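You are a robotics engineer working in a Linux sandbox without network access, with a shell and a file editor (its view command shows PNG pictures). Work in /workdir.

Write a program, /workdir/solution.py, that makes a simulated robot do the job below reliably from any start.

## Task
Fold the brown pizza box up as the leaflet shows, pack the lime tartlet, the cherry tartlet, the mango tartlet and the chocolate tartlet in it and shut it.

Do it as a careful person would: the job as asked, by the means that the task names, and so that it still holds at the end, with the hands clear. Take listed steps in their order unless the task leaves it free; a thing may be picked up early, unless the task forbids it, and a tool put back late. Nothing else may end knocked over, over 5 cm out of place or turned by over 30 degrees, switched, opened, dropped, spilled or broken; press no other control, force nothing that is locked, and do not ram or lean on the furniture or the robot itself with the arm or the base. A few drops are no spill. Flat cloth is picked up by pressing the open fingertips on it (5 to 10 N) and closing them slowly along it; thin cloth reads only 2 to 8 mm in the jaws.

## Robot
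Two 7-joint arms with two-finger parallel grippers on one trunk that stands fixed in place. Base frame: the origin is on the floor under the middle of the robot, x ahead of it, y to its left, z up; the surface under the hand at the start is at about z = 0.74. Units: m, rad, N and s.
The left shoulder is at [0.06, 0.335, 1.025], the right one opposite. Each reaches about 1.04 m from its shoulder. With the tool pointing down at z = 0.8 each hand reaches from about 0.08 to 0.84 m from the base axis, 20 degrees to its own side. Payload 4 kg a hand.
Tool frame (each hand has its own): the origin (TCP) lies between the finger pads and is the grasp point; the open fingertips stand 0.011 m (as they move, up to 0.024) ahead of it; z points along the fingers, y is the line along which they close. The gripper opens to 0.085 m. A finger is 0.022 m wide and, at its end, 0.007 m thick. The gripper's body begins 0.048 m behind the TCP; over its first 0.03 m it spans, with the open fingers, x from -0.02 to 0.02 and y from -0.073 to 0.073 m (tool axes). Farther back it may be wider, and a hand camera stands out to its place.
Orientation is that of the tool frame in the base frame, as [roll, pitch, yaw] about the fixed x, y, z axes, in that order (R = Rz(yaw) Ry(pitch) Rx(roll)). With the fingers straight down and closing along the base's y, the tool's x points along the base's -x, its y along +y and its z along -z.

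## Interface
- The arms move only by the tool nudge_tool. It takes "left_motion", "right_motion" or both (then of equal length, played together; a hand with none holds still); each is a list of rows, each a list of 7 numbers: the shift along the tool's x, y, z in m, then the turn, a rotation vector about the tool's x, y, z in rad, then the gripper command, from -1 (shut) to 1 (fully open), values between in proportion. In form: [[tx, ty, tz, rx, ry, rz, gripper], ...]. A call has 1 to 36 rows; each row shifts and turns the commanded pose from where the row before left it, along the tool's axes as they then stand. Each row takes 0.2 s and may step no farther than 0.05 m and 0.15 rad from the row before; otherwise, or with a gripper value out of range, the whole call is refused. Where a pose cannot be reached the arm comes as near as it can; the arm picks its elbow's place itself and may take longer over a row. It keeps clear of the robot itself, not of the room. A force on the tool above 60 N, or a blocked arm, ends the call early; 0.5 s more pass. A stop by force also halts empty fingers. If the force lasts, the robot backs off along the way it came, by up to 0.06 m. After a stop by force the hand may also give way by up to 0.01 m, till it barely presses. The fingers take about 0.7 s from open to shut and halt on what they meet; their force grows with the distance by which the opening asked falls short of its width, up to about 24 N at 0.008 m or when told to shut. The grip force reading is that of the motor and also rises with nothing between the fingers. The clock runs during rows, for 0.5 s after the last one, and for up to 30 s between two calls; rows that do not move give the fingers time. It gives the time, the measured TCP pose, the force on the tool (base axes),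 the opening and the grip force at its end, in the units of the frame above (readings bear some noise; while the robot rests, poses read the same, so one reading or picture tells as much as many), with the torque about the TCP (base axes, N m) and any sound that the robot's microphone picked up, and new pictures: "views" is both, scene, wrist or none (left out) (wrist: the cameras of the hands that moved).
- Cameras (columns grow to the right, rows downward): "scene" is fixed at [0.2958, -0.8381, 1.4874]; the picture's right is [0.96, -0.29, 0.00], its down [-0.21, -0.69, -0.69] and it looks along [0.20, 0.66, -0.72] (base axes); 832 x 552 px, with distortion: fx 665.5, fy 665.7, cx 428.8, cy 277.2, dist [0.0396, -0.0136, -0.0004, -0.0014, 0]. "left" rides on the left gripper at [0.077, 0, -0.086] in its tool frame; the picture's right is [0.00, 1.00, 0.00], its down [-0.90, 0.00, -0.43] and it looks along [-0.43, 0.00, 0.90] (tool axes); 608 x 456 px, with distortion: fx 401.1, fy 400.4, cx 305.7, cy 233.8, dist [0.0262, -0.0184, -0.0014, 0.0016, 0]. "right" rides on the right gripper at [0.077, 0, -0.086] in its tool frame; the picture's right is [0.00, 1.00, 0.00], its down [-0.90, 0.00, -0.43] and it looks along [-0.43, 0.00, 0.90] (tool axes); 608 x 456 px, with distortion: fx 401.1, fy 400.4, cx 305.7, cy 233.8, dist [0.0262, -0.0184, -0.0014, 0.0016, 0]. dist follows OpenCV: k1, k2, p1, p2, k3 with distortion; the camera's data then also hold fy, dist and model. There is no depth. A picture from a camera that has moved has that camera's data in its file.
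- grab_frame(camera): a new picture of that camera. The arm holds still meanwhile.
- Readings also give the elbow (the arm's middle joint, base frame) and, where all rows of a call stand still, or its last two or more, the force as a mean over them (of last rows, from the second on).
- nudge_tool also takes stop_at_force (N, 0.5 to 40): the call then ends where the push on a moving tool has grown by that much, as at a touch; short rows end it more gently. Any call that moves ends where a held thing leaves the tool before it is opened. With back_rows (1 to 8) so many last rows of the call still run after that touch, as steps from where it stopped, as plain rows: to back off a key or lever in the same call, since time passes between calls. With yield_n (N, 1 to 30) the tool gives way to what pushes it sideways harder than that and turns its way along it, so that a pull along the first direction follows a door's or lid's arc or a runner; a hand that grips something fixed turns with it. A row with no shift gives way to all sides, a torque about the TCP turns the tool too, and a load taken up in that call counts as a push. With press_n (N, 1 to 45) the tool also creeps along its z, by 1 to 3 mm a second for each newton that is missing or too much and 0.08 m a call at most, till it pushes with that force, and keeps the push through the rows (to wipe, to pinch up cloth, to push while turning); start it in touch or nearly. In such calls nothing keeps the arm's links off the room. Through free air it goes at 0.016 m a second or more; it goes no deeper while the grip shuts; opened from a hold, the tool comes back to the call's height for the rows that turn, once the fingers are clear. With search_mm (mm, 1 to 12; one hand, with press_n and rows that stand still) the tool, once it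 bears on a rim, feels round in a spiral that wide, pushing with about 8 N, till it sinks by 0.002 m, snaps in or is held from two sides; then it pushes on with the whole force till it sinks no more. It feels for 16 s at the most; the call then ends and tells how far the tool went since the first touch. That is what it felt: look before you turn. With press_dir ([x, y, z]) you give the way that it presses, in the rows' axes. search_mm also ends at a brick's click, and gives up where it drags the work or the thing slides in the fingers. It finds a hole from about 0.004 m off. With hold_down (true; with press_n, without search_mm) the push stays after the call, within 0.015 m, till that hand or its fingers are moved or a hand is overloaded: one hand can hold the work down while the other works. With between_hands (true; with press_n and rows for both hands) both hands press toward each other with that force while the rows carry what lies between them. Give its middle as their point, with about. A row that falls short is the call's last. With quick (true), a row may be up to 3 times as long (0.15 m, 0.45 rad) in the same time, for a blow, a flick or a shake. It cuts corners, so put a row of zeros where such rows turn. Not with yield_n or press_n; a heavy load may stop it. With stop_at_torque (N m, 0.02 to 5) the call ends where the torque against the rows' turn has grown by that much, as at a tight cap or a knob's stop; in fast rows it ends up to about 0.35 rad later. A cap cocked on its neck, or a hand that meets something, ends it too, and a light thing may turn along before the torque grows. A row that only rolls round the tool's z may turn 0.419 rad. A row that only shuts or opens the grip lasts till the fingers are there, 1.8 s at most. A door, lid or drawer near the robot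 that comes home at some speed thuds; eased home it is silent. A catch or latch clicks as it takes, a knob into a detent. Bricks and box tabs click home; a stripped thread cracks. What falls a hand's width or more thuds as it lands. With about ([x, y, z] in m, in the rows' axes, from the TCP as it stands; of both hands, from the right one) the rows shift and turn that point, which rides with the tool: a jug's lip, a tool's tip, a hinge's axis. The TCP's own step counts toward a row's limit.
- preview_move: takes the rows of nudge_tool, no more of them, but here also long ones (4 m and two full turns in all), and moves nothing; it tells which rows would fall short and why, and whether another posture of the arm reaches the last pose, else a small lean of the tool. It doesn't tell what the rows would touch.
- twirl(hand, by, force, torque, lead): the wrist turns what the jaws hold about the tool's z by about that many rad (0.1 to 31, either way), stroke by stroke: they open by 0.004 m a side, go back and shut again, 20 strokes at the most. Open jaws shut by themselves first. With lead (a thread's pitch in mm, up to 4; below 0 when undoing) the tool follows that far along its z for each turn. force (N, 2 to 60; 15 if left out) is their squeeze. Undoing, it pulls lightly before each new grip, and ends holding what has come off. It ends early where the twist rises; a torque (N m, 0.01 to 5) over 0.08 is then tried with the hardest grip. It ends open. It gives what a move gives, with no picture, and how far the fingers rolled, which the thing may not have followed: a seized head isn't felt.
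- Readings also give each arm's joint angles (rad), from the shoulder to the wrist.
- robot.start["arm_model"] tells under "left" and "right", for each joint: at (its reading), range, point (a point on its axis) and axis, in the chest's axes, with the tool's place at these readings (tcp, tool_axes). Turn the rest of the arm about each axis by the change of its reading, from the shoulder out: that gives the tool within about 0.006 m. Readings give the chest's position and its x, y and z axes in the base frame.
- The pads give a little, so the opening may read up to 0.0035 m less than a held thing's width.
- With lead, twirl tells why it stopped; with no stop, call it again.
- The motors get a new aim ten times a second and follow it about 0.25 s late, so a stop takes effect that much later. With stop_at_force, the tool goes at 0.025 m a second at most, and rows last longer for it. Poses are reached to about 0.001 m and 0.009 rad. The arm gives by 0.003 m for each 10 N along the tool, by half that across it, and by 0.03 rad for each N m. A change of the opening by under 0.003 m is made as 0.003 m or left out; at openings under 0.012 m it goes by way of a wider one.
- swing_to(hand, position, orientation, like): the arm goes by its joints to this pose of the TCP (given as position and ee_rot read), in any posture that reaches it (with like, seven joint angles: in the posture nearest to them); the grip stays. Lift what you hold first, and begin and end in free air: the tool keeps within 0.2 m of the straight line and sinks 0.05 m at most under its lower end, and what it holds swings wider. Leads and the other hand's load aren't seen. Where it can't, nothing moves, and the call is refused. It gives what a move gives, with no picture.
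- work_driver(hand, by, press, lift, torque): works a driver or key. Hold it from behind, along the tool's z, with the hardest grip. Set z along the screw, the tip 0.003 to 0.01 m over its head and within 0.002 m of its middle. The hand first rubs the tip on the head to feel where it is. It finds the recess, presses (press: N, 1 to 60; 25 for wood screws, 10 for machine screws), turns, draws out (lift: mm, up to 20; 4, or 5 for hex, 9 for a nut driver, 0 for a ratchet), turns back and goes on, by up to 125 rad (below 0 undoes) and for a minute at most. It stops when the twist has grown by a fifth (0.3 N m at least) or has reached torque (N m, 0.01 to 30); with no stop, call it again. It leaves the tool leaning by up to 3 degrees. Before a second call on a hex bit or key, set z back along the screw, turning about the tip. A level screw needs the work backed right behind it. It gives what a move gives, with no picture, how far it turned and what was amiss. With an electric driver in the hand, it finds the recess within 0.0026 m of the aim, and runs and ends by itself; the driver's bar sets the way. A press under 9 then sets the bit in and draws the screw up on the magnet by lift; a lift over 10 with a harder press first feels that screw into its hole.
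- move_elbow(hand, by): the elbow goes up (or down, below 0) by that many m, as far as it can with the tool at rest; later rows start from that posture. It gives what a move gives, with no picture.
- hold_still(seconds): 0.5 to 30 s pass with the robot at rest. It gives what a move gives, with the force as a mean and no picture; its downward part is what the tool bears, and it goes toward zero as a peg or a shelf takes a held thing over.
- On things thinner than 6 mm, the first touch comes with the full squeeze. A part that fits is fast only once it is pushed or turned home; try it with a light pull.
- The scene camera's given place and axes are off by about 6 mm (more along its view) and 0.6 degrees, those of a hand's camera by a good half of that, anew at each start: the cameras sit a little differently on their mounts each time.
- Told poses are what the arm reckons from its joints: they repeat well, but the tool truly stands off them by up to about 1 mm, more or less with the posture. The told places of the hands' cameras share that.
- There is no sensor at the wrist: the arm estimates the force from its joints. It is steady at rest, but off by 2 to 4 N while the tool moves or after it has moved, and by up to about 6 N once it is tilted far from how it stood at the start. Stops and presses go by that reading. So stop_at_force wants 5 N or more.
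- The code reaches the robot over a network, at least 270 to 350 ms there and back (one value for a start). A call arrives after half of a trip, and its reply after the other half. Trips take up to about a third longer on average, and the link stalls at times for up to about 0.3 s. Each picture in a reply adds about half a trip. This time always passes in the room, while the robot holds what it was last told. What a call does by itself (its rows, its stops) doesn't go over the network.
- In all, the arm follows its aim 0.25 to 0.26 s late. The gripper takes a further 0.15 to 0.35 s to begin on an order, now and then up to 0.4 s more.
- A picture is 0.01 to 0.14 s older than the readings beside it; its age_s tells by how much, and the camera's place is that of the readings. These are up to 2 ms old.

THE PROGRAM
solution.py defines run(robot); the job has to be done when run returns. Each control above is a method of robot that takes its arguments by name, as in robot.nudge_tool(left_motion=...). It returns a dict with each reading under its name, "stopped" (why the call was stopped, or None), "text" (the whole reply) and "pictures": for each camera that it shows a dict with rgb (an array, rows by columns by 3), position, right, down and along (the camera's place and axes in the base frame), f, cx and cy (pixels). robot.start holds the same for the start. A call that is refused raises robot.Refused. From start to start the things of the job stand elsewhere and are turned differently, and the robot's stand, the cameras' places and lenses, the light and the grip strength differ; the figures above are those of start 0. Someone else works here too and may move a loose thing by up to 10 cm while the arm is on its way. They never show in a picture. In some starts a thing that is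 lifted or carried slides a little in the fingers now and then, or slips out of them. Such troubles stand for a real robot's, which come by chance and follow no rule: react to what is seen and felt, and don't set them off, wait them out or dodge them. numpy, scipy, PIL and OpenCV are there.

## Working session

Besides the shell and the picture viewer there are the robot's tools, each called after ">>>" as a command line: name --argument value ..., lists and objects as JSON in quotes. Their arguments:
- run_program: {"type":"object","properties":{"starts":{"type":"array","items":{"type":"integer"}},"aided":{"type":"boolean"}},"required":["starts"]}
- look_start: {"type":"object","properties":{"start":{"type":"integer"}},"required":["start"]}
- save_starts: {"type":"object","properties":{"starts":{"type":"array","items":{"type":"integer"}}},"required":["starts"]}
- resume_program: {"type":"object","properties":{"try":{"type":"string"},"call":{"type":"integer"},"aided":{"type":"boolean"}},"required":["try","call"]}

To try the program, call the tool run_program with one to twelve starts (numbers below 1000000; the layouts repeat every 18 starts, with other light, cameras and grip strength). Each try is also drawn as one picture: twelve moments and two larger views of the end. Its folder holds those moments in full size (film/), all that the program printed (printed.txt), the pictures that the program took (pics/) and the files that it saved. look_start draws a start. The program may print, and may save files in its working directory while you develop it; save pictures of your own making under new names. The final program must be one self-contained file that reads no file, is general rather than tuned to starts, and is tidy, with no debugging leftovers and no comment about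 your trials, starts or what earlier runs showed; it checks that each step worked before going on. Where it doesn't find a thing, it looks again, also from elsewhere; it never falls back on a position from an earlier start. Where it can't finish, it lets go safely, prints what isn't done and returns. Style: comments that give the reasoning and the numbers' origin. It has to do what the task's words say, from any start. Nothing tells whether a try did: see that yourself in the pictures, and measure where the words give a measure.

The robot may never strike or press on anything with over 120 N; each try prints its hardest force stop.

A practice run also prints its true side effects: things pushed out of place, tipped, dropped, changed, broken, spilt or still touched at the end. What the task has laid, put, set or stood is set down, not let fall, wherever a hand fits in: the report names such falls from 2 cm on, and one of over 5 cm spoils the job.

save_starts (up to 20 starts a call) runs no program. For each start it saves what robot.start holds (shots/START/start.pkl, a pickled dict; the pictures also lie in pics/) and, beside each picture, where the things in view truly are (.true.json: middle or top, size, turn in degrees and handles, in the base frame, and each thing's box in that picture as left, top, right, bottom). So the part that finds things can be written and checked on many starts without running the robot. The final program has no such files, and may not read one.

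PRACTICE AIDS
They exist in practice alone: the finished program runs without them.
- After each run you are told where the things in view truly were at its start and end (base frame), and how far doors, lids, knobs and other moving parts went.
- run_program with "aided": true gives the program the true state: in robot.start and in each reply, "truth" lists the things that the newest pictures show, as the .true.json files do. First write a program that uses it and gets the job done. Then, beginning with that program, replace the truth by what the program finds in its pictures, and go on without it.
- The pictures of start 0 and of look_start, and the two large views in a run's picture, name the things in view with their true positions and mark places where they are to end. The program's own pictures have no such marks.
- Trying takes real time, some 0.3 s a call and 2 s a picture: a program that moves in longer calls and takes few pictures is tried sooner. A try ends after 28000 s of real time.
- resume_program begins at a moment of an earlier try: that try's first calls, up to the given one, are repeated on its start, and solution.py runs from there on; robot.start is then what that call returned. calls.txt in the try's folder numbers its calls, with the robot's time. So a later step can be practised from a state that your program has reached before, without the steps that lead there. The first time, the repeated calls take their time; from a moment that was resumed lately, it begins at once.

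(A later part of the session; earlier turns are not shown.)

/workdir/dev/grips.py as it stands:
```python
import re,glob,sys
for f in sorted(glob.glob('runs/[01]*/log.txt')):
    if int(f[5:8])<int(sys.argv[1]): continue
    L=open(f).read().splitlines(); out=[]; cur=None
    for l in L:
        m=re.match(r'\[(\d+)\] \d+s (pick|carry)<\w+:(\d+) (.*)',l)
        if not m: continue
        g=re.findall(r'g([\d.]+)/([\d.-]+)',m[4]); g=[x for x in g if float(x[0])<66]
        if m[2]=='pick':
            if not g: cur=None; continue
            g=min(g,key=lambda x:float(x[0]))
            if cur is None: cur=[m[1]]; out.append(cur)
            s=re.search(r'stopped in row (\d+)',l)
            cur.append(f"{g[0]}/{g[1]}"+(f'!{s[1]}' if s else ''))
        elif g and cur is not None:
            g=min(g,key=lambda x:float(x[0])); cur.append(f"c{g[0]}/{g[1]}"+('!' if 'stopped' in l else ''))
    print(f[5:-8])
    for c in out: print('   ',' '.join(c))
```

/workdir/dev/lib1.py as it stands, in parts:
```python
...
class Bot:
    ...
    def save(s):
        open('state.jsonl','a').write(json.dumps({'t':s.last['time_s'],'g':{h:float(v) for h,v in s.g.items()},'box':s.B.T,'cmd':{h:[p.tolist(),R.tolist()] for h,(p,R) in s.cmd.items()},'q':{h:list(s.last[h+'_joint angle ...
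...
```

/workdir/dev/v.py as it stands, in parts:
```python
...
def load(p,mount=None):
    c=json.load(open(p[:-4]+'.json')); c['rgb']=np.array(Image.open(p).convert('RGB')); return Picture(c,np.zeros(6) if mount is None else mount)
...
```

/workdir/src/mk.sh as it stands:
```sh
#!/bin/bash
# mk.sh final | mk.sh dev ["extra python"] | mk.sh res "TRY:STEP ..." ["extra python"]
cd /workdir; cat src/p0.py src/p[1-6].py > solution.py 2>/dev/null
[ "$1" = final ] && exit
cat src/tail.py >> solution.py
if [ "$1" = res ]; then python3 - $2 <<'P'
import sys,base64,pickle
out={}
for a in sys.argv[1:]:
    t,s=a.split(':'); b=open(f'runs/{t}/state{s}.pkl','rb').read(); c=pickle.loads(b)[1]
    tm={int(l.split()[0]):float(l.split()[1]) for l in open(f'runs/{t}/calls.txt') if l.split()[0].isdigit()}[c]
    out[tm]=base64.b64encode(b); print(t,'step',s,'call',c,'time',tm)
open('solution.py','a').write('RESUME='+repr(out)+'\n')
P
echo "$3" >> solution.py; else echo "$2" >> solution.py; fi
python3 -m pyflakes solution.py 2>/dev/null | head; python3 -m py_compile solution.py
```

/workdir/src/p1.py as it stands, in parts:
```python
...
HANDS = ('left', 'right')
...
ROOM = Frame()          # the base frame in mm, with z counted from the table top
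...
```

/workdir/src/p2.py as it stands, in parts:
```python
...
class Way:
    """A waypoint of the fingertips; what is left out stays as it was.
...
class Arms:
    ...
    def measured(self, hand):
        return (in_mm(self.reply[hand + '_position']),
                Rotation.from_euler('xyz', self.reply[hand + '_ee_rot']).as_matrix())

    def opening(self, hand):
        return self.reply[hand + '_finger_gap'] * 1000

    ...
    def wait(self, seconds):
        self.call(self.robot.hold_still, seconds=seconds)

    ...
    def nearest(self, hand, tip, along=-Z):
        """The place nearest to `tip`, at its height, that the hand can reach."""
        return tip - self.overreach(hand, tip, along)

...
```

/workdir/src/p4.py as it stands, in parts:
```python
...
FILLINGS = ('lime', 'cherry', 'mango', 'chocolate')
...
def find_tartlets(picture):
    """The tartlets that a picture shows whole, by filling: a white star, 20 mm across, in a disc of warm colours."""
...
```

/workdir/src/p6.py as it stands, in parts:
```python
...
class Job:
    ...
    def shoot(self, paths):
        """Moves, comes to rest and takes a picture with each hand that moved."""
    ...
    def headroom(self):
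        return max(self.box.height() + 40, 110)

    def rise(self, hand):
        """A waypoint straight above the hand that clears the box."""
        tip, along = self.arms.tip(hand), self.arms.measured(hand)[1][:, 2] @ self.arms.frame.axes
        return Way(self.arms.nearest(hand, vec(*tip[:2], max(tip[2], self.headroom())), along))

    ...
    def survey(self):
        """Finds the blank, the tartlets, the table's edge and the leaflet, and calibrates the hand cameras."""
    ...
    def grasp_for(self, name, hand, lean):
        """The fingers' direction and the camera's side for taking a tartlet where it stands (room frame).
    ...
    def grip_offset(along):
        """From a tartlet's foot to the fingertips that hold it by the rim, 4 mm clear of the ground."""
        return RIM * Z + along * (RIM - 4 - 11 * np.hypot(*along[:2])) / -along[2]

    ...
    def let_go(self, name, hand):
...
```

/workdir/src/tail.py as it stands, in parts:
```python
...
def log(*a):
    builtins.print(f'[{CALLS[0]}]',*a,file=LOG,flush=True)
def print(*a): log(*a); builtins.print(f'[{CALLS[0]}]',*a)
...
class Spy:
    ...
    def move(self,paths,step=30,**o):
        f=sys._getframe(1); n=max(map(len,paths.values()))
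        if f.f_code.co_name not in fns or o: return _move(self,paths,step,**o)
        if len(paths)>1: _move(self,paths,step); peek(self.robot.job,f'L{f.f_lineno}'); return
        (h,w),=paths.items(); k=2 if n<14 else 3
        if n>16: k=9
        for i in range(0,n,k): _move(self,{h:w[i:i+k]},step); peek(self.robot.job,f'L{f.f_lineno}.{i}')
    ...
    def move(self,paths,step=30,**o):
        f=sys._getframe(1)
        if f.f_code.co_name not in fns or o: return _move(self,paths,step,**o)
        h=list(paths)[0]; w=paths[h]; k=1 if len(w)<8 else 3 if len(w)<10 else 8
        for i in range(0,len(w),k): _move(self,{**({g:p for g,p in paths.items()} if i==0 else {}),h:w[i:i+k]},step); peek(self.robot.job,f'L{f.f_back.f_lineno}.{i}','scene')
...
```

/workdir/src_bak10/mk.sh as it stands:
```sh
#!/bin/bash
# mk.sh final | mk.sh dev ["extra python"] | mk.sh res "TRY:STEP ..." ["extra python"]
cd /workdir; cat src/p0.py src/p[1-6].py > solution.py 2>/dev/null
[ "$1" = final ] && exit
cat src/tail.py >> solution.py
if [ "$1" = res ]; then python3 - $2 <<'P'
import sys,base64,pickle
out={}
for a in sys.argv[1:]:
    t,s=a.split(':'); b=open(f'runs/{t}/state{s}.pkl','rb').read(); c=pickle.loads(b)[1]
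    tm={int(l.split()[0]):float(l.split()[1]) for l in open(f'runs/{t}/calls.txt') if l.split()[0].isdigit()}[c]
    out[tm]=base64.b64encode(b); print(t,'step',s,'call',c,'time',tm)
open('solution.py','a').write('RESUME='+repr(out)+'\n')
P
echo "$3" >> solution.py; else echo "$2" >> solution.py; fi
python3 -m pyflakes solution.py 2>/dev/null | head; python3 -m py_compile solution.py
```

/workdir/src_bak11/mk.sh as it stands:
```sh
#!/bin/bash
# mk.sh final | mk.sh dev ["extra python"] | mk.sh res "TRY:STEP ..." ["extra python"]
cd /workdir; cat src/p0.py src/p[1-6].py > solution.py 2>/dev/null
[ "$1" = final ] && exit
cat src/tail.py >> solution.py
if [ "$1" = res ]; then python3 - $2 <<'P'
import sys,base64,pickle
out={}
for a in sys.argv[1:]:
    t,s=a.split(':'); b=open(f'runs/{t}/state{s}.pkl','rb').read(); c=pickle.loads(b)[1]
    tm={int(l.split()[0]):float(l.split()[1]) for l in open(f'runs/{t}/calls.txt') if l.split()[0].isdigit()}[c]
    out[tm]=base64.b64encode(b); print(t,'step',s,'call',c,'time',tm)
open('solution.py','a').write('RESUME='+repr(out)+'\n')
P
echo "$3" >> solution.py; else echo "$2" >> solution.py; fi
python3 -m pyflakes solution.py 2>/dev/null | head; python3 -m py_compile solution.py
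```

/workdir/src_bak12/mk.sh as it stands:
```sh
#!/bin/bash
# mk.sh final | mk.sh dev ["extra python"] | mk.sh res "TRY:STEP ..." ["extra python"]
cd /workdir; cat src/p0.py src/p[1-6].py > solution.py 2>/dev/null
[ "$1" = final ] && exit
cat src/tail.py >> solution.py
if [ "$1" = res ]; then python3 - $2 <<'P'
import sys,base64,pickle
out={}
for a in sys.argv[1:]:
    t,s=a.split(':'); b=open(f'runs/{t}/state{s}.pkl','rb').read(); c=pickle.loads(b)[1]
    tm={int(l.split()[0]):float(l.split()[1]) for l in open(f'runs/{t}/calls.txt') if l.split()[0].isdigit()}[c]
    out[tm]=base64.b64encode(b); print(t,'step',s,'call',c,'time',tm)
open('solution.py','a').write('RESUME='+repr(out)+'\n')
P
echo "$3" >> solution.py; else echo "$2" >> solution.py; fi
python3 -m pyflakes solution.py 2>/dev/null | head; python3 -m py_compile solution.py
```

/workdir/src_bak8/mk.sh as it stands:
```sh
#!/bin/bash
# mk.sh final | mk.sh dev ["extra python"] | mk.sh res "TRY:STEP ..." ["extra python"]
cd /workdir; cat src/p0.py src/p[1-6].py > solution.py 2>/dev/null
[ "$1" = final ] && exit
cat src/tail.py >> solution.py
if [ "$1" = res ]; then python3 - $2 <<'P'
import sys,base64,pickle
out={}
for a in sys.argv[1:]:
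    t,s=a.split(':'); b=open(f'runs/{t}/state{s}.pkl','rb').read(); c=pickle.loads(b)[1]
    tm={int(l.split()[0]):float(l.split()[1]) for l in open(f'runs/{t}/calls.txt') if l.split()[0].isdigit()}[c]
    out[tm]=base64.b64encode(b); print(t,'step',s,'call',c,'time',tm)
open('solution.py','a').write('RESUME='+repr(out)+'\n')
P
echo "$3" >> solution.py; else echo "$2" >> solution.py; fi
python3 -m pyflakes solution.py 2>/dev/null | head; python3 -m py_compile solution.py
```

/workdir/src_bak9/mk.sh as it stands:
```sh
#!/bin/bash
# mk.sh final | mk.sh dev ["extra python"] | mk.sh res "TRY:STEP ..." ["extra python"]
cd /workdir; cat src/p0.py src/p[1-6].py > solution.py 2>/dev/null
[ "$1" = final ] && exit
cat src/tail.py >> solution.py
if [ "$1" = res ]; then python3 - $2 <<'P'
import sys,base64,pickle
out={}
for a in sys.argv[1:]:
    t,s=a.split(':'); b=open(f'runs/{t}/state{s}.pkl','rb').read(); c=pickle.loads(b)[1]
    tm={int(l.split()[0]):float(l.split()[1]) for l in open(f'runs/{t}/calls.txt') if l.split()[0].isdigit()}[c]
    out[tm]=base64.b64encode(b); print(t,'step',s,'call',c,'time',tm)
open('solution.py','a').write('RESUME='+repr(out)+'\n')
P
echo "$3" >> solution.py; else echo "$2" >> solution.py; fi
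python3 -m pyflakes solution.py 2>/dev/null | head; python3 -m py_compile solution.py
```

```bash
cd /workdir; cat src/tail.py; ls dev | tr '\n' ' '; echo; cat dev/g0.py; cat dev/g1.py 2>/dev/null; ls runs/095_start241/pics | tail -30 | tr '\n' ' '
```

```text
# ======== DEV TAIL ========
import pickle,base64,builtins,sys
np.set_printoptions(precision=1,suppress=True,linewidth=200)
RESUME=None; STOP=None
LOG=open('log.txt','w'); CALLS=[0]; TR={}
def log(*a):
    builtins.print(f'[{CALLS[0]}]',*a,file=LOG,flush=True)
def print(*a): log(*a); builtins.print(f'[{CALLS[0]}]',*a)
def truth(res):
    t=res.get('truth') or []
    if isinstance(t,dict): t=t.get('things',t)
    return {x['name'].replace('brown pizza box','').strip() or 'box':x for x in t}
class Spy:
    def __init__(s,r): s.r=r; s.start=r.start; s.Refused=r.Refused; s.job=None
    def __getattr__(s,n):
        def call(**k):
            CALLS[0]+=1; res=getattr(s.r,n)(**k)
            if res.get('pictures') and res.get('truth'): TR.clear(); TR.update(truth(res))
            if n=='grab_frame': return res
            a=s.job.arms; old=a.reply; a.reply=res; f=sys._getframe(3); f=f.f_back if f.f_code.co_name=="move" else f; f=f.f_back if f.f_code.co_name in("travel","roll") else f; nm=f.f_code.co_name+'<'+f.f_back.f_code.co_name
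            o=' '.join(f"{h[0]}{a.tip(h)} F{a.force(h)}"+(f" g{a.opening(h):.1f}/{res[h+'_grip_force']}" if a.opening(h)>1 else '') for h in HANDS); a.reply=old
            x=[l[:260] for l in res['text'].splitlines() if any(w in l for w in('out of reach','heard','itself','stopped'))]
            log(f"{res['time_s']:.0f}s {nm}:{f.f_lineno}",o,*x)
            return res
        return call
def tname(n,hand):
    n={'front':'front wall','top':'wall top','inner':'inner wall','back':'back wall','flap':'lid flap'}.get(n,n).replace(' wing',' lid wing')
    return n.replace('near','left' if hand>0 else 'right').replace('far','right' if hand>0 else 'left')
def report(job,names):
    b=job.box; o=f'box{b.frame.pose}'
    if 'box' in TR: o+=f" err{b.frame.pose[:2]-in_mm(TR['box']['centre'])[:2]} yaw{(TR['box']['yaw']+90)%180-90}"
    for n in names: o+=f" {n}={b.folds[n]:.1f}/{TR.get(tname(n,b.frame.hand),{}).get('now')}"
    return o
_refine=refine
def refine(p,b,names=(),calibrate=False):
    r=_refine(p,b,names,calibrate); log(f'  refine {r[1]:.2f}',r[0].frame.pose,{n:round(r[0].folds[n],1) for n in names}); return r
_look=Job.look
def look(self,creases=(),*g):
    try: _look(self,creases,*g)
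    finally: log('  LOOK',report(self,creases),f'bias{self.bias[1]:.1f} |',' '.join(f"{''.join(w[0] for w in n.split())}={v['now']}" for n,v in sorted(TR.items()) if abs(v.get('now',0))>2))
Job.look=look
def peek(job,tag,cam='scene'):
    res=job.arms.robot.grab_frame(camera=cam) if cam else None
    log('  PEEK',tag,' '.join(f"{''.join(w[0] for w in n.split())}={v['now']}" for n,v in sorted(TR.items()) if abs(v.get('now',0))>2), in_mm(TR['box']['centre'])[:2]-job.box.frame.pose[:2] if 'box' in TR else '')
EXP=None
def run(robot):
    spy=Spy(robot)
    if RESUME:
        first,CALLS[0],d,ad=pickle.loads(base64.b64decode(RESUME[min(RESUME,key=lambda t:abs(t-robot.start['time_s']))])); spy.start=dict(robot.start,arm_model=ad['model'])
        job=Job(spy); job.arms.__dict__.update(ad); d=dict(d); box=d.pop('box'); tab=d.pop('table'); job.__dict__.update(d)
        job.box=Box(Frame(*box[0],box[1]),box[2]); job.arms.frame=job.box.frame; job.table=Table.__new__(Table); job.table.edge,job.table.leaflet=tab[0],tab[1].astype(float); job.table.top=np.unpackbits(tab[2])[:GRID[...,0].size].reshape(GRID.shape[:2])>0
    else: job=Job(spy); first=0
    spy.job=job; steps=job.steps()
    if EXP and not EXP(job,first): return
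    for i,(name,work,creases) in list(enumerate(steps))[first:STOP]:
        if job.table:
            d={k:v for k,v in job.__dict__.items() if k!='arms'}; d['box']=(job.box.frame.pose,job.box.frame.hand,job.box.folds); d['table']=(job.table.edge,job.table.leaflet[::7].astype(np.int16),np.packbits(job.table.top))
            pickle.dump((i,CALLS[0],d,{k:v for k,v in job.arms.__dict__.items() if k not in('robot','reply','frame')}),open(f'state{i}.pkl','wb'))
        log('STEP',i,name)
        ok=job.attempt(work,creases,TRIES if work!=job.pack else 2*TRIES)
        if job.box: log('END',i,f"{job.arms.reply['time_s']:.0f}s",report(job,creases[0] if creases else []))
        if work==job.pack and ok: print('packed',*[f'{n}{job.box.frame.from_room(p)[:2]}' for n,p in job.tartlets.items()])
        if i==0 and ok: log('TABLE',job.table.edge,job.tartlets,job.mounts)
        if not ok: print('FAILED',i,name); break
    else: print('finished')
TRIES=4
def trace(*fns):
    _move=Arms.move
    def move(self,paths,step=30,**o):
        f=sys._getframe(1); n=max(map(len,paths.values()))
        if f.f_code.co_name not in fns or o: return _move(self,paths,step,**o)
        if len(paths)>1: _move(self,paths,step); peek(self.robot.job,f'L{f.f_lineno}'); return
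        (h,w),=paths.items(); k=2 if n<14 else 3
        if n>16: k=9
        for i in range(0,n,k): _move(self,{h:w[i:i+k]},step); peek(self.robot.job,f'L{f.f_lineno}.{i}')
    Arms.move=move
def fine(*fns):
    "one waypoint of the first hand at a time, with a peek after each"
    _move=Arms.move
    def move(self,paths,step=30,**o):
        f=sys._getframe(1)
        if f.f_code.co_name not in fns or o: return _move(self,paths,step,**o)
        h=list(paths)[0]; w=paths[h]; k=1 if len(w)<8 else 3 if len(w)<10 else 8
        for i in range(0,len(w),k): _move(self,{**({g:p for g,p in paths.items()} if i==0 else {}),h:w[i:i+k]},step); peek(self.robot.job,f'L{f.f_back.f_lineno}.{i}','scene')
    Arms.move=move
arms.py b.sh cal.py cam.py e1.py e10.py e11.py e12.py e13.py e14.py e15.py e16.py e17.py e18.py e19.py e2.py e20.py e21.py e22.py e23.py e24.py e25.py e26.py e27.py e28.py e29.py e3.py e30.py e31.py e4.py e5.py e6.py e7.py e8.py e9.py f1.py f2.py final_090.py fitc.py fitc2.py g0.py g1.py grips.py kin.py lab.py lay.py lib0.py lib1.py mont.py o.png pk.sh t10.py t11.py t12.py t13.py t14.py t15.py t16.py t17.py t3.py t4.py t5.py t6.py t7.py t8.py t9.py tips.py tt.py v.py x1.py 
def rd(job,h): return f"{job.arms.opening(h):.1f}/{job.arms.reply[h+'_grip_force']}"
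def close(job,h,ways,waits=2):
    o=''
    try: job.arms.move({h:ways})
    except Trouble as t: o='!'
    o+=rd(job,h)
    for _ in range(waits): job.arms.wait(0.5); o+=' '+rd(job,h)
    return o
def experiment(plans):
    def EXP(job,first):
        key=round(truth(job.arms.robot.start)['lime tartlet']['centre'][0]*1000) if 'lime tartlet' in truth(job.arms.robot.start) else None
        job.survey(); key=min(plans,key=lambda k:abs(k-job.tartlets['lime'][0])); label,fn=plans[key]; print('PLAN',label)
        for name in FILLINGS:
            h='left' if job.tartlets[name][1]>0 else 'right'
            def grip(hand): print(name[:2],fn(job,hand)); return True
            job.grip=grip
            try:
                g=job.pick(name,h); p=job.tartlets[name]; a=job.arms; t=a.tip(h); o=''
                for w in ([Way(t+20*Z)],[Way(t+20*Z+30*Y),Way(t+20*Z)],[Way(t)]):
                    try: a.move({h:w})
                    except Trouble: o+='!'
                    o+=rd(job,h)+' '
                job.let_go(name,h); job.shoot({h:[Way(gap=85)]}); print('   lift',o,TR.get(name+' tartlet',{}).get('size'),TR.get(name+' tartlet',{}).get('tilt'))
            except Trouble as t: print(t)
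        return False
    return EXP
single=lambda g: (f'single {g}',lambda job,h: close(job,h,[Way(gap=60,rows=4),Way(gap=g,rows=4)],4))
loop=lambda gs: (f'loop {gs}',lambda job,h: ' | '.join(close(job,h,[Way(gap=60,rows=4),Way(gap=g,rows=4)],1) for g in gs))
import random
def mix(strats,n):
    def fn(job,h):
        t=job.arms.tip(h); side=job.arms.measured(h)[1][:,1]; out={}; order=list(strats)*n; random.shuffle(order); seq=[]
        for a,b in order:
            try: job.arms.move({h:[Way(gap=63,rows=3),Way(t+side*random.uniform(-1.2,1.2),gap=a,rows=3)]})
            except Trouble: pass
            o=''
            try: job.arms.move({h:[Way(gap=a,rows=1),Way(gap=b,rows=4)]})
            except Trouble: o='!%.0f>'%job.arms.opening(h)
            job.arms.wait(0.5); seq.append(f'{a}-{b}:{o}{rd(job,h)}')
        return ' '.join(seq)
    return 'mix',fn
248_left.json 248_left.png 248_right.json 248_right.png 250_right.json 250_right.png 260_left.json 260_left.png 260_right.json 260_right.png 263_right.json 263_right.png 273_left.json 273_left.png 273_right.json 273_right.png 275_right.json 275_right.png 286_left.json 286_left.png 286_right.json 286_right.png 288_right.json 288_right.png 299_left.json 299_left.png 299_right.json 299_right.png 301_right.json 301_right.png 
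```

```bash
cd /workdir; python3 dev/grips.py 94; sed -n 150,172p runs/095_start241/calls.txt; ls runs | tail -40 | tr '\n' ' '
```

```text
094_start203
    9 52.5/6.7 52.5/6.8 c52.5/6.9 c52.5/6.4
    161 51.3/5.3 51.3/5.4 c51.3/5.8 c51.3/5.9 c51.3/5.8
    173 50.4/5.6 50.4/5.8 c50.4/5.1 c50.4/5.9
    184 50.4/6.0 50.4/6.3 c50.4/6.0 c50.4/5.9 c50.4/6.1
    196 52.5/9.5 52.5/9.2 c52.5/9.7 c51.9/8.6
094_start216
    9 51.1/3.3 51.1/4.0 c51.1/3.1 c51.1/4.0
    162 51.1/3.8 51.1/3.9 c51.1/4.2 c51.1/4.2
    173 50.4/3.0 50.4/3.8 c50.4/4.3 c50.4/3.5 c50.4/3.5
    185 50.4/3.9 50.4/4.1 c50.4/4.2 c50.4/4.2
    196 52.6/3.8 52.6/4.0 c52.6/3.4 c52.6/3.9
094_start221
    9 52.5/5.8 52.5/5.8 c52.5/5.8 c52.5/6.5
    161 51.7/4.3 51.7/3.6 c51.7/3.8 c51.7/4.1 c51.7/4.0
    173 50.4/4.8 50.4/5.2 c50.0/4.5 c50.0/5.1
    184 50.8/5.2 50.8/5.0 c50.8/4.9 c50.8/4.8 c50.8/4.7
    196 52.5/3.5 52.5/3.1 c52.5/2.8 c52.5/3.2
094_start223
    8 51.7/3.7 51.7/4.0 c51.7/4.4 c51.7/4.4
    160 51.2/4.5 51.2/4.5 c51.2/4.6 c51.2/4.6
    171 50.4/4.7 50.4/4.1 c50.4/5.0 c50.4/4.9
    182 50.4/5.3 50.4/5.0 c50.4/5.2 c50.4/5.6 c50.4/5.3
    194 52.4/4.9 52.4/4.4 c52.4/4.6 c52.4/3.9
094_start226
    8 50.7/4.4 50.7/4.5 c50.7/4.5 c50.7/4.7
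    159 51.5/3.3 51.5/3.8 c51.5/3.7 c51.5/3.6
    170 50.7/4.0 50.7/4.1 c50.7/4.8 c50.7/4.0
    181 50.7/4.5 50.7/4.4 c50.7/3.8 c50.7/4.3 c50.7/4.3
    193 52.3/3.6 52.3/4.9 c52.3/3.8 c52.3/4.0
094_start228
    8 50.7/4.1 50.7/5.2 c50.7/5.2 c50.7/4.4
    160 51.3/2.9 51.3/2.9 c51.3/4.4 c51.3/3.3 c51.3/2.7
    172 50.7/4.6 51.3/3.6 c51.3/3.4 c51.3/3.5
    183 51.3/3.7 51.3/3.3 c51.3/4.4 c51.3/4.1
    194 52.8/3.7 52.8/3.0 c50.4/0.0!
    205 52.8/4.0 52.8/3.6 c52.8/4.0 c52.8/3.9
094_start231
    8 51.2/5.7 51.2/5.4 c51.2/5.5 c51.2/5.5
    162 50.9/5.4 50.9/6.0 c50.9/6.1 c50.9/5.6
    173 50.4/5.8 50.4/6.7 c50.4/6.4 c50.4/6.1
    184 50.4/5.2 50.4/5.6 c50.4/5.0 c50.4/4.7
    195 52.0/4.0 52.0/4.5 c52.0/4.0 c52.0/4.8
094_start233
    8 52.0/5.1 52.0/5.5 c52.0/4.7 c52.0/4.8
    166 52.0/4.9 52.0/5.3 c52.0/4.4 c52.0/5.2
    177 50.3/5.4 50.3/5.8 c50.3/5.3 c50.3/5.6
    188 50.0/8.0 50.8/4.8 c50.8/4.2 c50.8/4.8
    199 52.9/6.0 52.9/5.6 c52.9/5.9 c52.9/5.6
150 587.2 s nudge_tool
151 594.0 s hold_still
152 601.9 s nudge_tool
153 604.0 s nudge_tool
154 608.6 s nudge_tool
155 614.3 s nudge_tool
156 619.0 s nudge_tool
157 621.7 s nudge_tool
158 624.6 s nudge_tool
159 627.0 s nudge_tool
160 628.7 s hold_still
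161 636.6 s nudge_tool
162 640.2 s nudge_tool
163 642.3 s nudge_tool
164 644.2 s nudge_tool
165 648.5 s nudge_tool
166 653.8 s nudge_tool
167 658.5 s nudge_tool
168 661.1 s nudge_tool
169 664.0 s nudge_tool
170 666.5 s nudge_tool
171 668.1 s hold_still
172 671.5 s nudge_tool
090_start202 090_start203 090_start205 090_start207 090_start208 090_start210 090_start211 090_start212 091_start198 091_start203 091_start205 091_start210 092_start199 092_start201 092_start202 092_start205 093_start198 093_start202 093_start205 093_start210 094_start203 094_start216 094_start221 094_start223 094_start226 094_start228 094_start231 094_start233 095_start240 095_start241 095_start242 095_start243 095_start244 095_start245 095_start246 095_start247 095_start248 095_start249 095_start250 095_start251 
```

```bash
cd /workdir; ls runs/095_start241/pics/*.png | sed 's/.*\///' | tail -28 | tr '\n' ' '; echo; ls runs/095_start247/pics/*.png | sed 's/.*\///' | tail -28| tr '\n' ' '; echo; ls runs/095_start250/pics/*.png | sed 's/.*\///' | tail -28| tr '\n' ' '; echo; cat dev/mont.py; for s in 247 250; do echo $s; awk 'NR>=165 && NR<=200 {printf "%s:%.1f%s ", $1, $2-p, ($4=="hold_still"?"H":"")} {p=$2}' runs/095_start$s/calls.txt; echo; done;  awk 'NR>=155 && NR<=200 {printf "%s:%.1f%s ", $1, $2-p, ($4=="hold_still"?"H":"")} {p=$2}' runs/095_start241/calls.txt
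```

```text
188_right.png 197_left.png 197_right.png 199_left.png 209_left.png 209_right.png 211_right.png 222_left.png 222_right.png 224_right.png 235_left.png 235_right.png 237_right.png 248_left.png 248_right.png 250_right.png 260_left.png 260_right.png 263_right.png 273_left.png 273_right.png 275_right.png 286_left.png 286_right.png 288_right.png 299_left.png 299_right.png 301_right.png 
187_left.png 198_left.png 198_right.png 200_right.png 210_left.png 210_right.png 212_left.png 223_left.png 223_right.png 225_left.png 236_left.png 236_right.png 238_left.png 249_left.png 249_right.png 251_left.png 261_left.png 261_right.png 264_left.png 274_left.png 274_right.png 276_left.png 287_left.png 287_right.png 289_left.png 300_left.png 300_right.png 302_left.png 
196_right.png 204_left.png 204_right.png 206_left.png 218_left.png 218_right.png 220_right.png 231_left.png 231_right.png 233_right.png 244_left.png 244_right.png 246_right.png 257_left.png 257_right.png 259_right.png 270_left.png 270_right.png 272_right.png 282_left.png 282_right.png 285_right.png 295_left.png 295_right.png 297_right.png 308_left.png 308_right.png 310_right.png 
import sys,glob
from PIL import Image, ImageDraw
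# usage: mont.py out cols scale files...
out,cols,sc=sys.argv[1],int(sys.argv[2]),float(sys.argv[3]); fs=sys.argv[4:]
ims=[Image.open(f).convert('RGB') for f in fs]
W=int(max(i.width for i in ims)*sc);H=int(max(i.height for i in ims)*sc)
im=Image.new('RGB',(W*cols,H*((len(fs)+cols-1)//cols)))
for i,(f,a) in enumerate(zip(fs,ims)):
    a=a.resize((int(a.width*sc),int(a.height*sc)),Image.LANCZOS); ImageDraw.Draw(a).text((3,3),f.split('/')[-1],fill=(255,255,0))
    im.paste(a,((i%cols)*W,(i//cols)*H))
im.save(out)
247
165:2.1 166:1.9 167:4.4 168:5.3 169:4.7 170:2.3 171:2.8 172:3.2 173:1.7H 174:3.2 175:1.7H 176:2.2 177:1.9 178:1.7 179:4.1 180:5.6 181:4.7 182:2.4 183:2.8 184:2.5 185:1.6H 186:2.5 187:1.7H 188:2.2 189:1.9 190:1.7 191:4.1 192:5.9 193:4.8 194:2.3 195:2.8 196:2.4 197:1.7H 198:2.5 199:1.6H 200:2.1 
250
165:2.7 166:3.3 167:1.6H 168:3.6 169:1.7H 170:6.3 171:3.4 172:2.1 173:1.8 174:4.5 175:5.5 176:5.5 177:2.3 178:2.8 179:3.0 180:1.8H 181:2.9 182:1.6H 183:2.1 184:2.0 185:1.6 186:4.1 187:5.7 188:4.6 189:3.0 190:2.8 191:2.4 192:1.6H 193:2.5 194:1.7H 195:2.0 196:2.1 197:1.7 198:4.2 199:5.1 200:4.7 
155:5.7 156:4.7 157:2.7 158:2.9 159:2.4 160:1.7H 161:7.9 162:3.6 163:2.1 164:1.9 165:4.3 166:5.3 167:4.7 168:2.6 169:2.9 170:2.5 171:1.6H 172:3.4 173:1.6H 174:2.1 175:1.9 176:2.4 177:4.2 178:5.5 179:5.5 180:2.3 181:2.8 182:2.4 183:1.7H 184:2.5 185:1.7H 186:2.3 187:2.0 188:1.6 189:4.1 190:5.3 191:4.6 192:2.5 193:2.8 194:2.6 195:1.6H 196:2.5 197:1.8H 198:2.1 199:2.0 200:1.9 
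```

```bash
cd /workdir; python3 - <<'P'
from PIL import Image, ImageDraw
fs=[('241',n) for n in ('211_right','224_right','237_right','301_right')]+[('247',n) for n in ('212_left','225_left','238_left','302_left')]+[('250',n) for n in ('220_right','233_right','246_right','310_right')]
im=Image.new('RGB',(4*400,3*330))
for i,(s,n) in enumerate(fs):
    a=Image.open(f'runs/095_start{s}/pics/{n}.png').convert('RGB').crop((185,100,425,298+0)).resize((400,330),Image.LANCZOS)
    ImageDraw.Draw(a).text((3,3),s+' '+n,fill=(255,255,0)); im.paste(a,(i%4*400,i//4*330))
im.save('/tmp/m.png')
P
```

```text
(no output)
```

View /tmp/m.png

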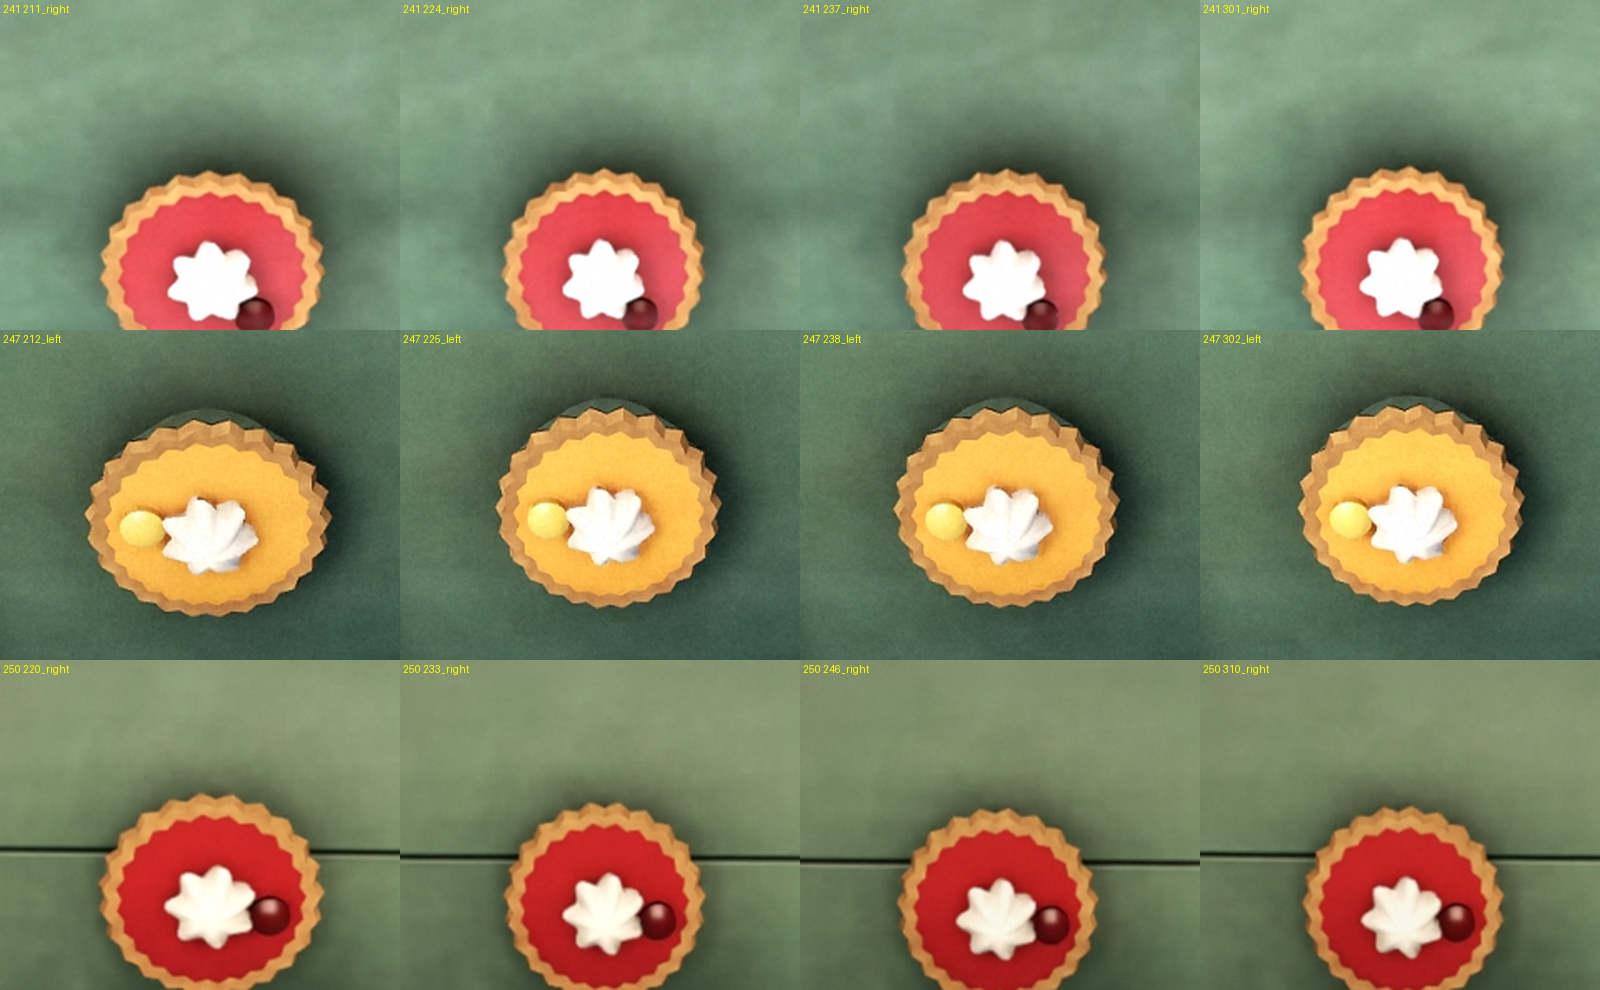

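```bash
cd /workdir; for d in runs/092_*; do echo $d; cat $d/printed.txt | cut -c1-400; done; cat dev/g1.py | head -40; for d in runs/093_start198 runs/093_start205; do echo $d; cat $d/printed.txt | cut -c1-700; done
```

```text
runs/092_start199
[3] PLAN single 47
[12] li 51.2/8.1 51.2/8.5 51.2/7.6 51.2/8.5 51.2/8.2
[18]    lift 51.2/7.7 51.2/8.5 51.2/8.6  [0.054, 0.054, 0.03] 0
[27] ch 50.4/6.1 50.4/5.2 50.4/5.8 50.4/5.7 50.4/5.4
[33]    lift 50.4/5.9 50.4/6.2 50.4/6.1  [0.054, 0.054, 0.03] 0
[42] ma 50.4/6.1 50.4/6.3 50.4/5.9 50.4/6.4 50.4/6.0
[48]    lift 50.4/6.0 50.4/6.2 50.4/6.1  [0.054, 0.054, 0.03] 0
[57] ch 52.0/11.1 52.0/11.1 52.0/11.3 52.0/11.3 52.0/11.8
[63]    lift 52.0/11.8 52.0/11.6 52.0/11.0  [0.054, 0.054, 0.03] 0
runs/092_start201
[4] PLAN single 49
[13] li 51.2/4.3 51.2/3.8 51.2/3.3 51.2/3.8 51.2/3.9
[19]    lift 51.2/3.2 51.2/4.0 51.2/4.3  [0.054, 0.054, 0.03] 0
[28] ch 51.2/2.9 51.2/3.1 51.2/2.8 51.2/3.3 51.2/3.8
[34]    lift 51.2/3.3 51.2/3.3 51.2/3.8  [0.054, 0.054, 0.03] 0
[44] ma 51.2/2.2 51.2/2.4 51.2/2.4 51.2/2.7 51.2/2.9
[50]    lift 51.2/2.3 51.2/3.2 51.2/2.8  [0.054, 0.054, 0.03] 0
[59] ch 52.8/6.1 52.8/6.4 52.8/5.8 52.8/5.5 52.8/5.9
[65]    lift 52.8/5.8 52.8/6.2 52.8/5.9  [0.054, 0.054, 0.03] 0
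runs/092_start202
[4] PLAN loop [51, 51, 51, 51, 51, 51]
[20] li 52.4/1.7 52.4/2.2 | 52.4/2.2 52.4/2.2 | 52.4/1.9 52.4/1.5 | 52.4/1.8 52.4/2.0 | 52.4/2.2 52.4/2.5 | 52.4/1.8 52.4/2.3
[26]    lift 52.4/1.8 52.4/2.1 52.4/1.5  [0.054, 0.054, 0.03] 0
[42] ch 51.9/1.8 51.9/1.3 | !60.8/0.0 51.9/1.9 | 51.9/1.8 51.9/1.3 | 51.9/1.6 51.9/0.7 | 51.9/1.5 51.9/1.6 | !60.8/1.2 52.4/1.6
[48]    lift 52.4/1.8 52.4/1.0 52.4/1.3  [0.054, 0.054, 0.03] 0
[64] ma 52.4/1.8 52.4/1.4 | 51.9/1.3 51.9/2.1 | !54.7/1.8 51.9/1.0 | 51.9/1.1 51.9/1.7 | !58.8/2.0 51.9/1.5 | 51.9/2.0 51.9/1.2
[70]    lift 51.9/2.0 51.9/1.6 !51.9/1.6  [0.054, 0.054, 0.03] 0
[86] ch 52.8/2.5 52.8/2.7 | 52.8/2.6 52.8/2.2 | 52.8/1.5 52.8/1.7 | 52.8/1.9 52.8/1.8 | 52.8/2.0 52.8/2.3 | 52.8/2.0 52.8/1.9
[92]    lift 52.8/2.1 52.8/2.5 52.8/1.6  [0.054, 0.054, 0.03] 0
runs/092_start205
[3] PLAN loop [51, 50, 49, 48, 47]
[17] li 51.9/1.5 51.9/1.8 | 51.6/4.1 51.6/3.9 | 51.3/5.9 51.3/5.8 | 50.7/7.4 50.7/7.1 | 50.4/10.0 50.4/10.0
[23]    lift 50.4/9.7 50.4/10.1 50.4/10.1  [0.054, 0.054, 0.03] 0
[37] ch !57.9/2.1 51.9/0.6 | !50.1/0.1 50.1/0.0 | 49.2/0.5 49.2/0.7 | 48.9/1.2 48.9/1.3 | !47.1/0.1 47.7/0.7
[44]    lift 47.1/0.1 47.1/0.1 49.2/5.7  [0.054, 0.054, 0.03] 70
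[58] ma 51.9/1.8 51.9/1.9 | !50.4/0.1 50.4/0.0 | 49.2/0.1 49.2/0.1 | 48.3/0.2 48.3/0.1 | 46.8/3.9 46.8/3.9
[64]    lift 46.8/3.9 46.8/3.7 46.8/4.1  [0.054, 0.054, 0.03] 0
[78] ch 52.5/2.3 52.5/1.9 | 51.9/5.5 51.9/6.2 | 51.9/7.4 51.9/6.8 | 51.6/11.4 51.6/11.9 | 51.6/15.7 51.6/15.7
[84]    lift 51.6/15.9 51.6/16.1 51.6/15.7  [0.054, 0.054, 0.03] 0
import random
def mix(strats,n):
    def fn(job,h):
        t=job.arms.tip(h); side=job.arms.measured(h)[1][:,1]; out={}; order=list(strats)*n; random.shuffle(order); seq=[]
        for a,b in order:
            try: job.arms.move({h:[Way(gap=63,rows=3),Way(t+side*random.uniform(-1.2,1.2),gap=a,rows=3)]})
            except Trouble: pass
            o=''
            try: job.arms.move({h:[Way(gap=a,rows=1),Way(gap=b,rows=4)]})
            except Trouble: o='!%.0f>'%job.arms.opening(h)
            job.arms.wait(0.5); seq.append(f'{a}-{b}:{o}{rd(job,h)}')
        return ' '.join(seq)
    return 'mix',fn
runs/093_start198
[3] PLAN mix
[43] li 60-48:50.8/6.3 70-49:51.2/4.3 55-49:51.2/3.6 55-49:50.8/5.0 70-49:51.2/3.9 60-49:50.8/6.1 60-48:50.8/6.7 70-48:50.8/6.6 70-48:50.8/6.4 55-48:50.8/6.8 60-49:50.8/4.3 55-48:50.8/5.4
[50]    lift 50.8/5.6 50.8/5.6 50.8/5.5  [0.054, 0.054, 0.03] 0
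[90] ch 55-48:50.2/3.8 60-48:!50>50.2/4.5 60-49:50.5/2.8 55-49:50.5/2.7 70-49:50.5/2.9 55-48:50.2/4.3 70-49:50.5/2.9 60-48:50.2/4.7 70-48:50.2/4.3 55-49:50.5/3.3 60-49:50.5/2.4 70-48:50.2/4.4
[96]    lift 50.2/4.6 50.2/4.4 50.2/4.1  [0.054, 0.054, 0.03] 0
[136] ma 70-49:50.8/3.1 60-48:50.5/3.8 60-49:!51>50.5/3.5 70-49:50.5/3.5 55-48:50.2/4.4 55-49:!57>50.5/2.4 55-48:50.2/4.4 70-48:50.2/4.0 70-48:49.5/4.5 55-49:50.5/3.1 60-48:50.2/3.7 60-49:!48>50.2/1.7
[142]    lift 50.2/1.6 50.2/1.9 50.2/2.2  [0.054, 0.054, 0.03] 0
[182] ch 55-48:52.1/12.2 55-48:52.1/12.2 60-48:52.1/9.7 55-49:52.1/6.6 70-48:51.5/9.1 60-48:52.1/9.6 70-49:52.1/6.4 60-49:52.1/6.8 55-49:52.1/6.1 70-49:52.1/6.1 70-48:52.1/8.8 60-49:52.1/7.4
[189]    lift 52.1/7.2 52.1/6.6 52.1/6.8  [0.054, 0.054, 0.03] 0
runs/093_start205
[3] PLAN mix
[43] li 60-48:50.7/6.4 70-48:50.7/8.0 70-49:50.7/5.0 60-49:50.7/5.1 55-49:50.7/4.8 60-48:50.7/6.1 55-49:50.7/5.0 55-48:50.7/6.6 70-48:50.4/6.5 55-48:50.7/6.2 70-49:50.7/4.8 60-49:50.7/5.1
[49]    lift 50.7/4.3 50.7/4.9 50.7/4.8  [0.054, 0.054, 0.03] 0
[89] ch 60-49:50.7/3.7 60-48:50.4/5.6 60-49:50.7/3.2 55-48:50.4/4.6 70-49:50.7/3.1 55-49:50.7/3.3 55-49:50.4/3.6 60-48:49.5/4.9 70-48:50.1/4.7 55-48:50.1/4.6 70-49:50.4/3.7 70-48:50.1/4.4
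[95]    lift 50.1/5.0 50.1/5.0 50.1/5.0  [0.054, 0.054, 0.03] 0
[135] ma 60-49:51.3/3.6 60-48:50.4/5.7 55-48:50.7/4.6 55-49:50.7/4.9 55-48:50.4/6.1 60-48:50.4/5.4 70-49:50.7/3.6 60-49:50.7/3.9 70-48:50.1/4.8 55-49:50.7/3.4 70-49:50.4/3.2 70-48:50.1/5.5
[142]    lift 50.1/4.7 50.1/5.2 50.1/4.8  [0.054, 0.054, 0.03] 0
[183] ch 55-48:52.5/12.7 55-48:52.8/12.6 60-48:52.5/12.2 55-49:52.5/9.1 60-49:52.5/8.5 70-48:51.6/12.5 70-48:52.5/12.9 70-49:51.9/8.8 60-48:51.6/11.6 70-49:51.9/8.7 60-49:51.9/8.3 55-49:51.9/9.0
[190]    lift 51.9/8.5 51.9/9.0 51.9/8.5  [0.054, 0.054, 0.03] 0
```

```bash
cd /workdir; python3 dev/grips.py 91 | head -40; cat runs/093_start198/solution.py | grep -n "def pick" -A34 | tail -16; cat start0/pics/000_left.json | head -30; python3 - <<'P'
import pickle,glob
f=sorted(glob.glob('shots/*/start.pkl'))[0]
d=pickle.load(open(f,'rb')); print(d.keys()); print(d['text'][:1500])
P
```

```text
091_start198
    8 51.5/1.6 51.5/1.4 59.7/1.2!8 51.2/2.8 c51.2/2.6 c51.2/3.3
    163 52.1/1.3 52.1/1.5 c52.1/0.6 c52.1/0.7
    175 52.5/1.9 52.5/1.8 c52.5/2.1 c52.5/2.2
    186 51.5/1.1 51.5/0.4 50.5/3.4 50.5/3.6 c50.5/2.3 c50.5/2.8 c50.5/3.3
    202 52.8/1.5!8 52.1/2.2 c52.1/2.1 c52.1/1.9
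    213 52.8/2.6 52.8/2.7 c52.8/2.7 c52.8/2.8
091_start203
    9 52.8/4.4 52.8/4.1 c52.8/4.3 c52.8/4.3
091_start205
    8 51.9/1.9 51.9/1.7 c51.9/1.7 c51.9/1.8
    163 51.9/1.9 51.9/2.0 c51.9/1.8 c51.9/1.8
    174 51.9/1.7 51.9/1.5 c51.9/1.3 c51.9/1.3
    185 51.9/1.6 51.9/1.4 51.3/2.9 51.3/2.9 c51.3/2.4 c51.3/3.3 c51.3/3.8
    200 52.5/2.3 52.5/2.2 c52.5/1.8 c52.5/2.3
091_start210
    8 51.9/1.2 51.9/1.7 c51.9/1.1 c51.9/1.3
    161 51.9/1.2 51.9/1.1 51.6/3.0 51.6/2.8 c51.6/2.7 c51.6/2.6 c51.6/2.5
    175 52.8/3.3!8 51.9/2.2 c51.9/1.3 c51.9/2.2
    186 53.6/0.8!8 52.5/1.8 c52.5/1.3 c52.5/2.1
    197 52.8/2.6 52.8/1.9 c52.8/2.0 c52.8/2.1
092_start199
092_start201
092_start202
092_start205
093_start198
093_start202
093_start205
093_start210
094_start203
    9 52.5/6.7 52.5/6.8 c52.5/6.9 c52.5/6.4
    161 51.3/5.3 51.3/5.4 c51.3/5.8 c51.3/5.9 c51.3/5.8
    173 50.4/5.6 50.4/5.8 c50.4/5.1 c50.4/5.9
    184 50.4/6.0 50.4/6.3 c50.4/6.0 c50.4/5.9 c50.4/6.1
    196 52.5/9.5 52.5/9.2 c52.5/9.7 c51.9/8.6
094_start216
    9 51.1/3.3 51.1/4.0 c51.1/3.1 c51.1/4.0
    162 51.1/3.8 51.1/3.9 c51.1/4.2 c51.1/4.2
    173 50.4/3.0 50.4/3.8 c50.4/4.3 c50.4/3.5 c50.4/3.5
    185 50.4/3.9 50.4/4.1 c50.4/4.2 c50.4/4.2
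887-                break
888-        arms.move({hand: [Way(seen + offset + 48 * Z, gap=70, rows=3)]})
889-        arms.move({hand: [Way(seen + offset + self.ground(seen) * Z)]}, stop_at_force=8)
890-        if not self.grip(hand):
891-            self.let_go(name, hand)
892-            raise Trouble('the %s tartlet is not in the fingers' % name)
893-        return along, camera
894-
895-    def grip(self, hand):
896-        # The fluted rim is 51 to 53 mm across and the grip grows by 2.6 N a mm, while 7 N leave a dent.
897-        # The jaws chatter on the soft pastry if they creep up to it, so each try is one clean step.
898-        for gap in (51, 50, 49, 48, 47):
899-            with suppress(Trouble):         # the first touch is at times taken for a lost grip
900-                self.arms.move({hand: [Way(gap=60, rows=4), Way(gap=gap, rows=4)]})
901-            self.arms.wait(0.8)
902-            if self.gripping(hand, 1.5):
{"position": [0.4446, 0.1541, 1.0614], "right": [-0.0012, 1.0, -0.0005], "down": [0.9025, 0.0013, 0.4308], "along": [0.4308, -0.0, -0.9025], "f": 401.1, "cx": 305.7, "cy": 233.8, "fy": 400.4, "dist": [0.0262, -0.0184, -0.0014, 0.0016, 0], "model": "radial", "age_s": 0.023}dict_keys(['stopped', 'text', 'time_s', 'left_position', 'left_ee_rot', 'left_ft_force', 'left_moment', 'left_finger_gap', 'left_grip_force', 'left_joint angles', 'left_elbow', 'right_position', 'right_ee_rot', 'right_ft_force', 'right_moment', 'right_finger_gap', 'right_grip_force', 'right_joint angles', 'right_elbow', 'chest position', 'chest axes', 'pictures', 'arm_model'])
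time_s: 0.0
left_position: [0.521, 0.1555, 0.9752]
left_ee_rot: [-3.141, 0.002, 3.142]
left_ft_force: [0.0, 0.0, 0.0]
left_moment: [0.0, 0.0, 0.0]
left_finger_gap: 0.085
left_grip_force: 0.0
left_joint angles: [-0.075, 0.604, -0.744, 1.422, 0.414, 1.274, 2.44]
left_elbow: [0.2939, 0.3539, 1.3739]
right_position: [0.4503, -0.3037, 1.0668]
right_ee_rot: [-3.14, 0.002, -3.14]
right_ft_force: [0.0, 0.0, 0.0]
right_moment: [0.0, 0.0, 0.0]
right_finger_gap: 0.085
right_grip_force: 0.0
right_joint angles: [-0.819, 0.599, -1.51, 1.541, 0.599, 1.56, 2.459]
right_elbow: [0.2099, -0.507, 1.376]
chest position: [0.0, 0.0001, 1.0249]
chest axes: [[1.0, -0.0002, 0.0], [0.0002, 1.0, 0.0], [0.0, 0.0, 1.0]]
```

```bash
cd /workdir; cat > dev/g2.py <<'P'
import random
def rd(job,h): return f"{job.arms.opening(h):.1f}/{job.arms.reply[h+'_grip_force']}"
def close(job,h,ways):
    o=''; t=job.arms.reply['time_s']
    try: job.arms.move({h:ways})
    except Trouble as e: o='!%s@%.0f>'%(''.join(c for c in str(e) if c.isdigit()),job.arms.opening(h))
    job.arms.wait(0.5)
    return o+rd(job,h)
def goto(job,name,h,lean=0):
    a=job.arms; a.frame=ROOM
    place,(along,camera)=job.tartlets[name],job.grasp_for(name,h,lean); offset=job.grip_offset(along)
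    over=a.nearest(h,place+offset+job.headroom()*Z,along)
    seen=find_tartlets(job.shoot({h:[job.rise(h),Way(over,along,camera,85),Way(place+offset+60*Z,along,camera,85)]})[0]).get(name)
    if seen is None: return None
    if np.linalg.norm(seen-place)>15: return goto(job,name,h,lean)
    a.move({h:[Way(seen+offset+48*Z,gap=70,rows=3)]})
    a.move({h:[Way(seen+offset)]},stop_at_force=8)
    return seen+offset,along
def experiment(fn):
    def EXP(job,first):
        job.survey(); a=job.arms
        for h in HANDS:
            o=[]
            for g in (70,48):
                a.move({h:[Way(gap=g,rows=6)]}); o.append(rd(job,h))
            log('free',h,*o)
        for name in FILLINGS:
            h='left' if job.tartlets[name][1]>0 else 'right'
            try:
                r=goto(job,name,h)
                if r is None: log('RES',name,'unseen'); continue
                log('RES',name[:4],h[0],'lean%.0f'%np.degrees(np.arccos(-r[1][2])),fn(job,h,name,r[0]))
                job.let_go(name,h)
            except Trouble as t: log('RES',name,t)
        return False
    return EXP
def repeat(strats,n):
    def fn(job,h,name,t):
        side=job.arms.measured(h)[1][:,1]; order=list(strats)*n; random.shuffle(order); seq=[]
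        for i,key in enumerate(order):
            if i:
                with suppress(Trouble): job.arms.move({h:[Way(gap=63,rows=3),Way(t+side*random.uniform(-1.2,1.2),gap=70,rows=3)]})
            seq.append(f'{key}:'+close(job,h,strats[key](name)))
            if job.arms.reply[h+'_grip_force']<1.2: break
        return ' '.join(seq)
    return fn
P
src/mk.sh dev "$(cat dev/g2.py; echo "EXP=experiment(repeat({'A':lambda n:[Way(gap=70,rows=4),Way(gap=GRIPS[n],rows=4)]},12))")"
```

```text
(no output)
```

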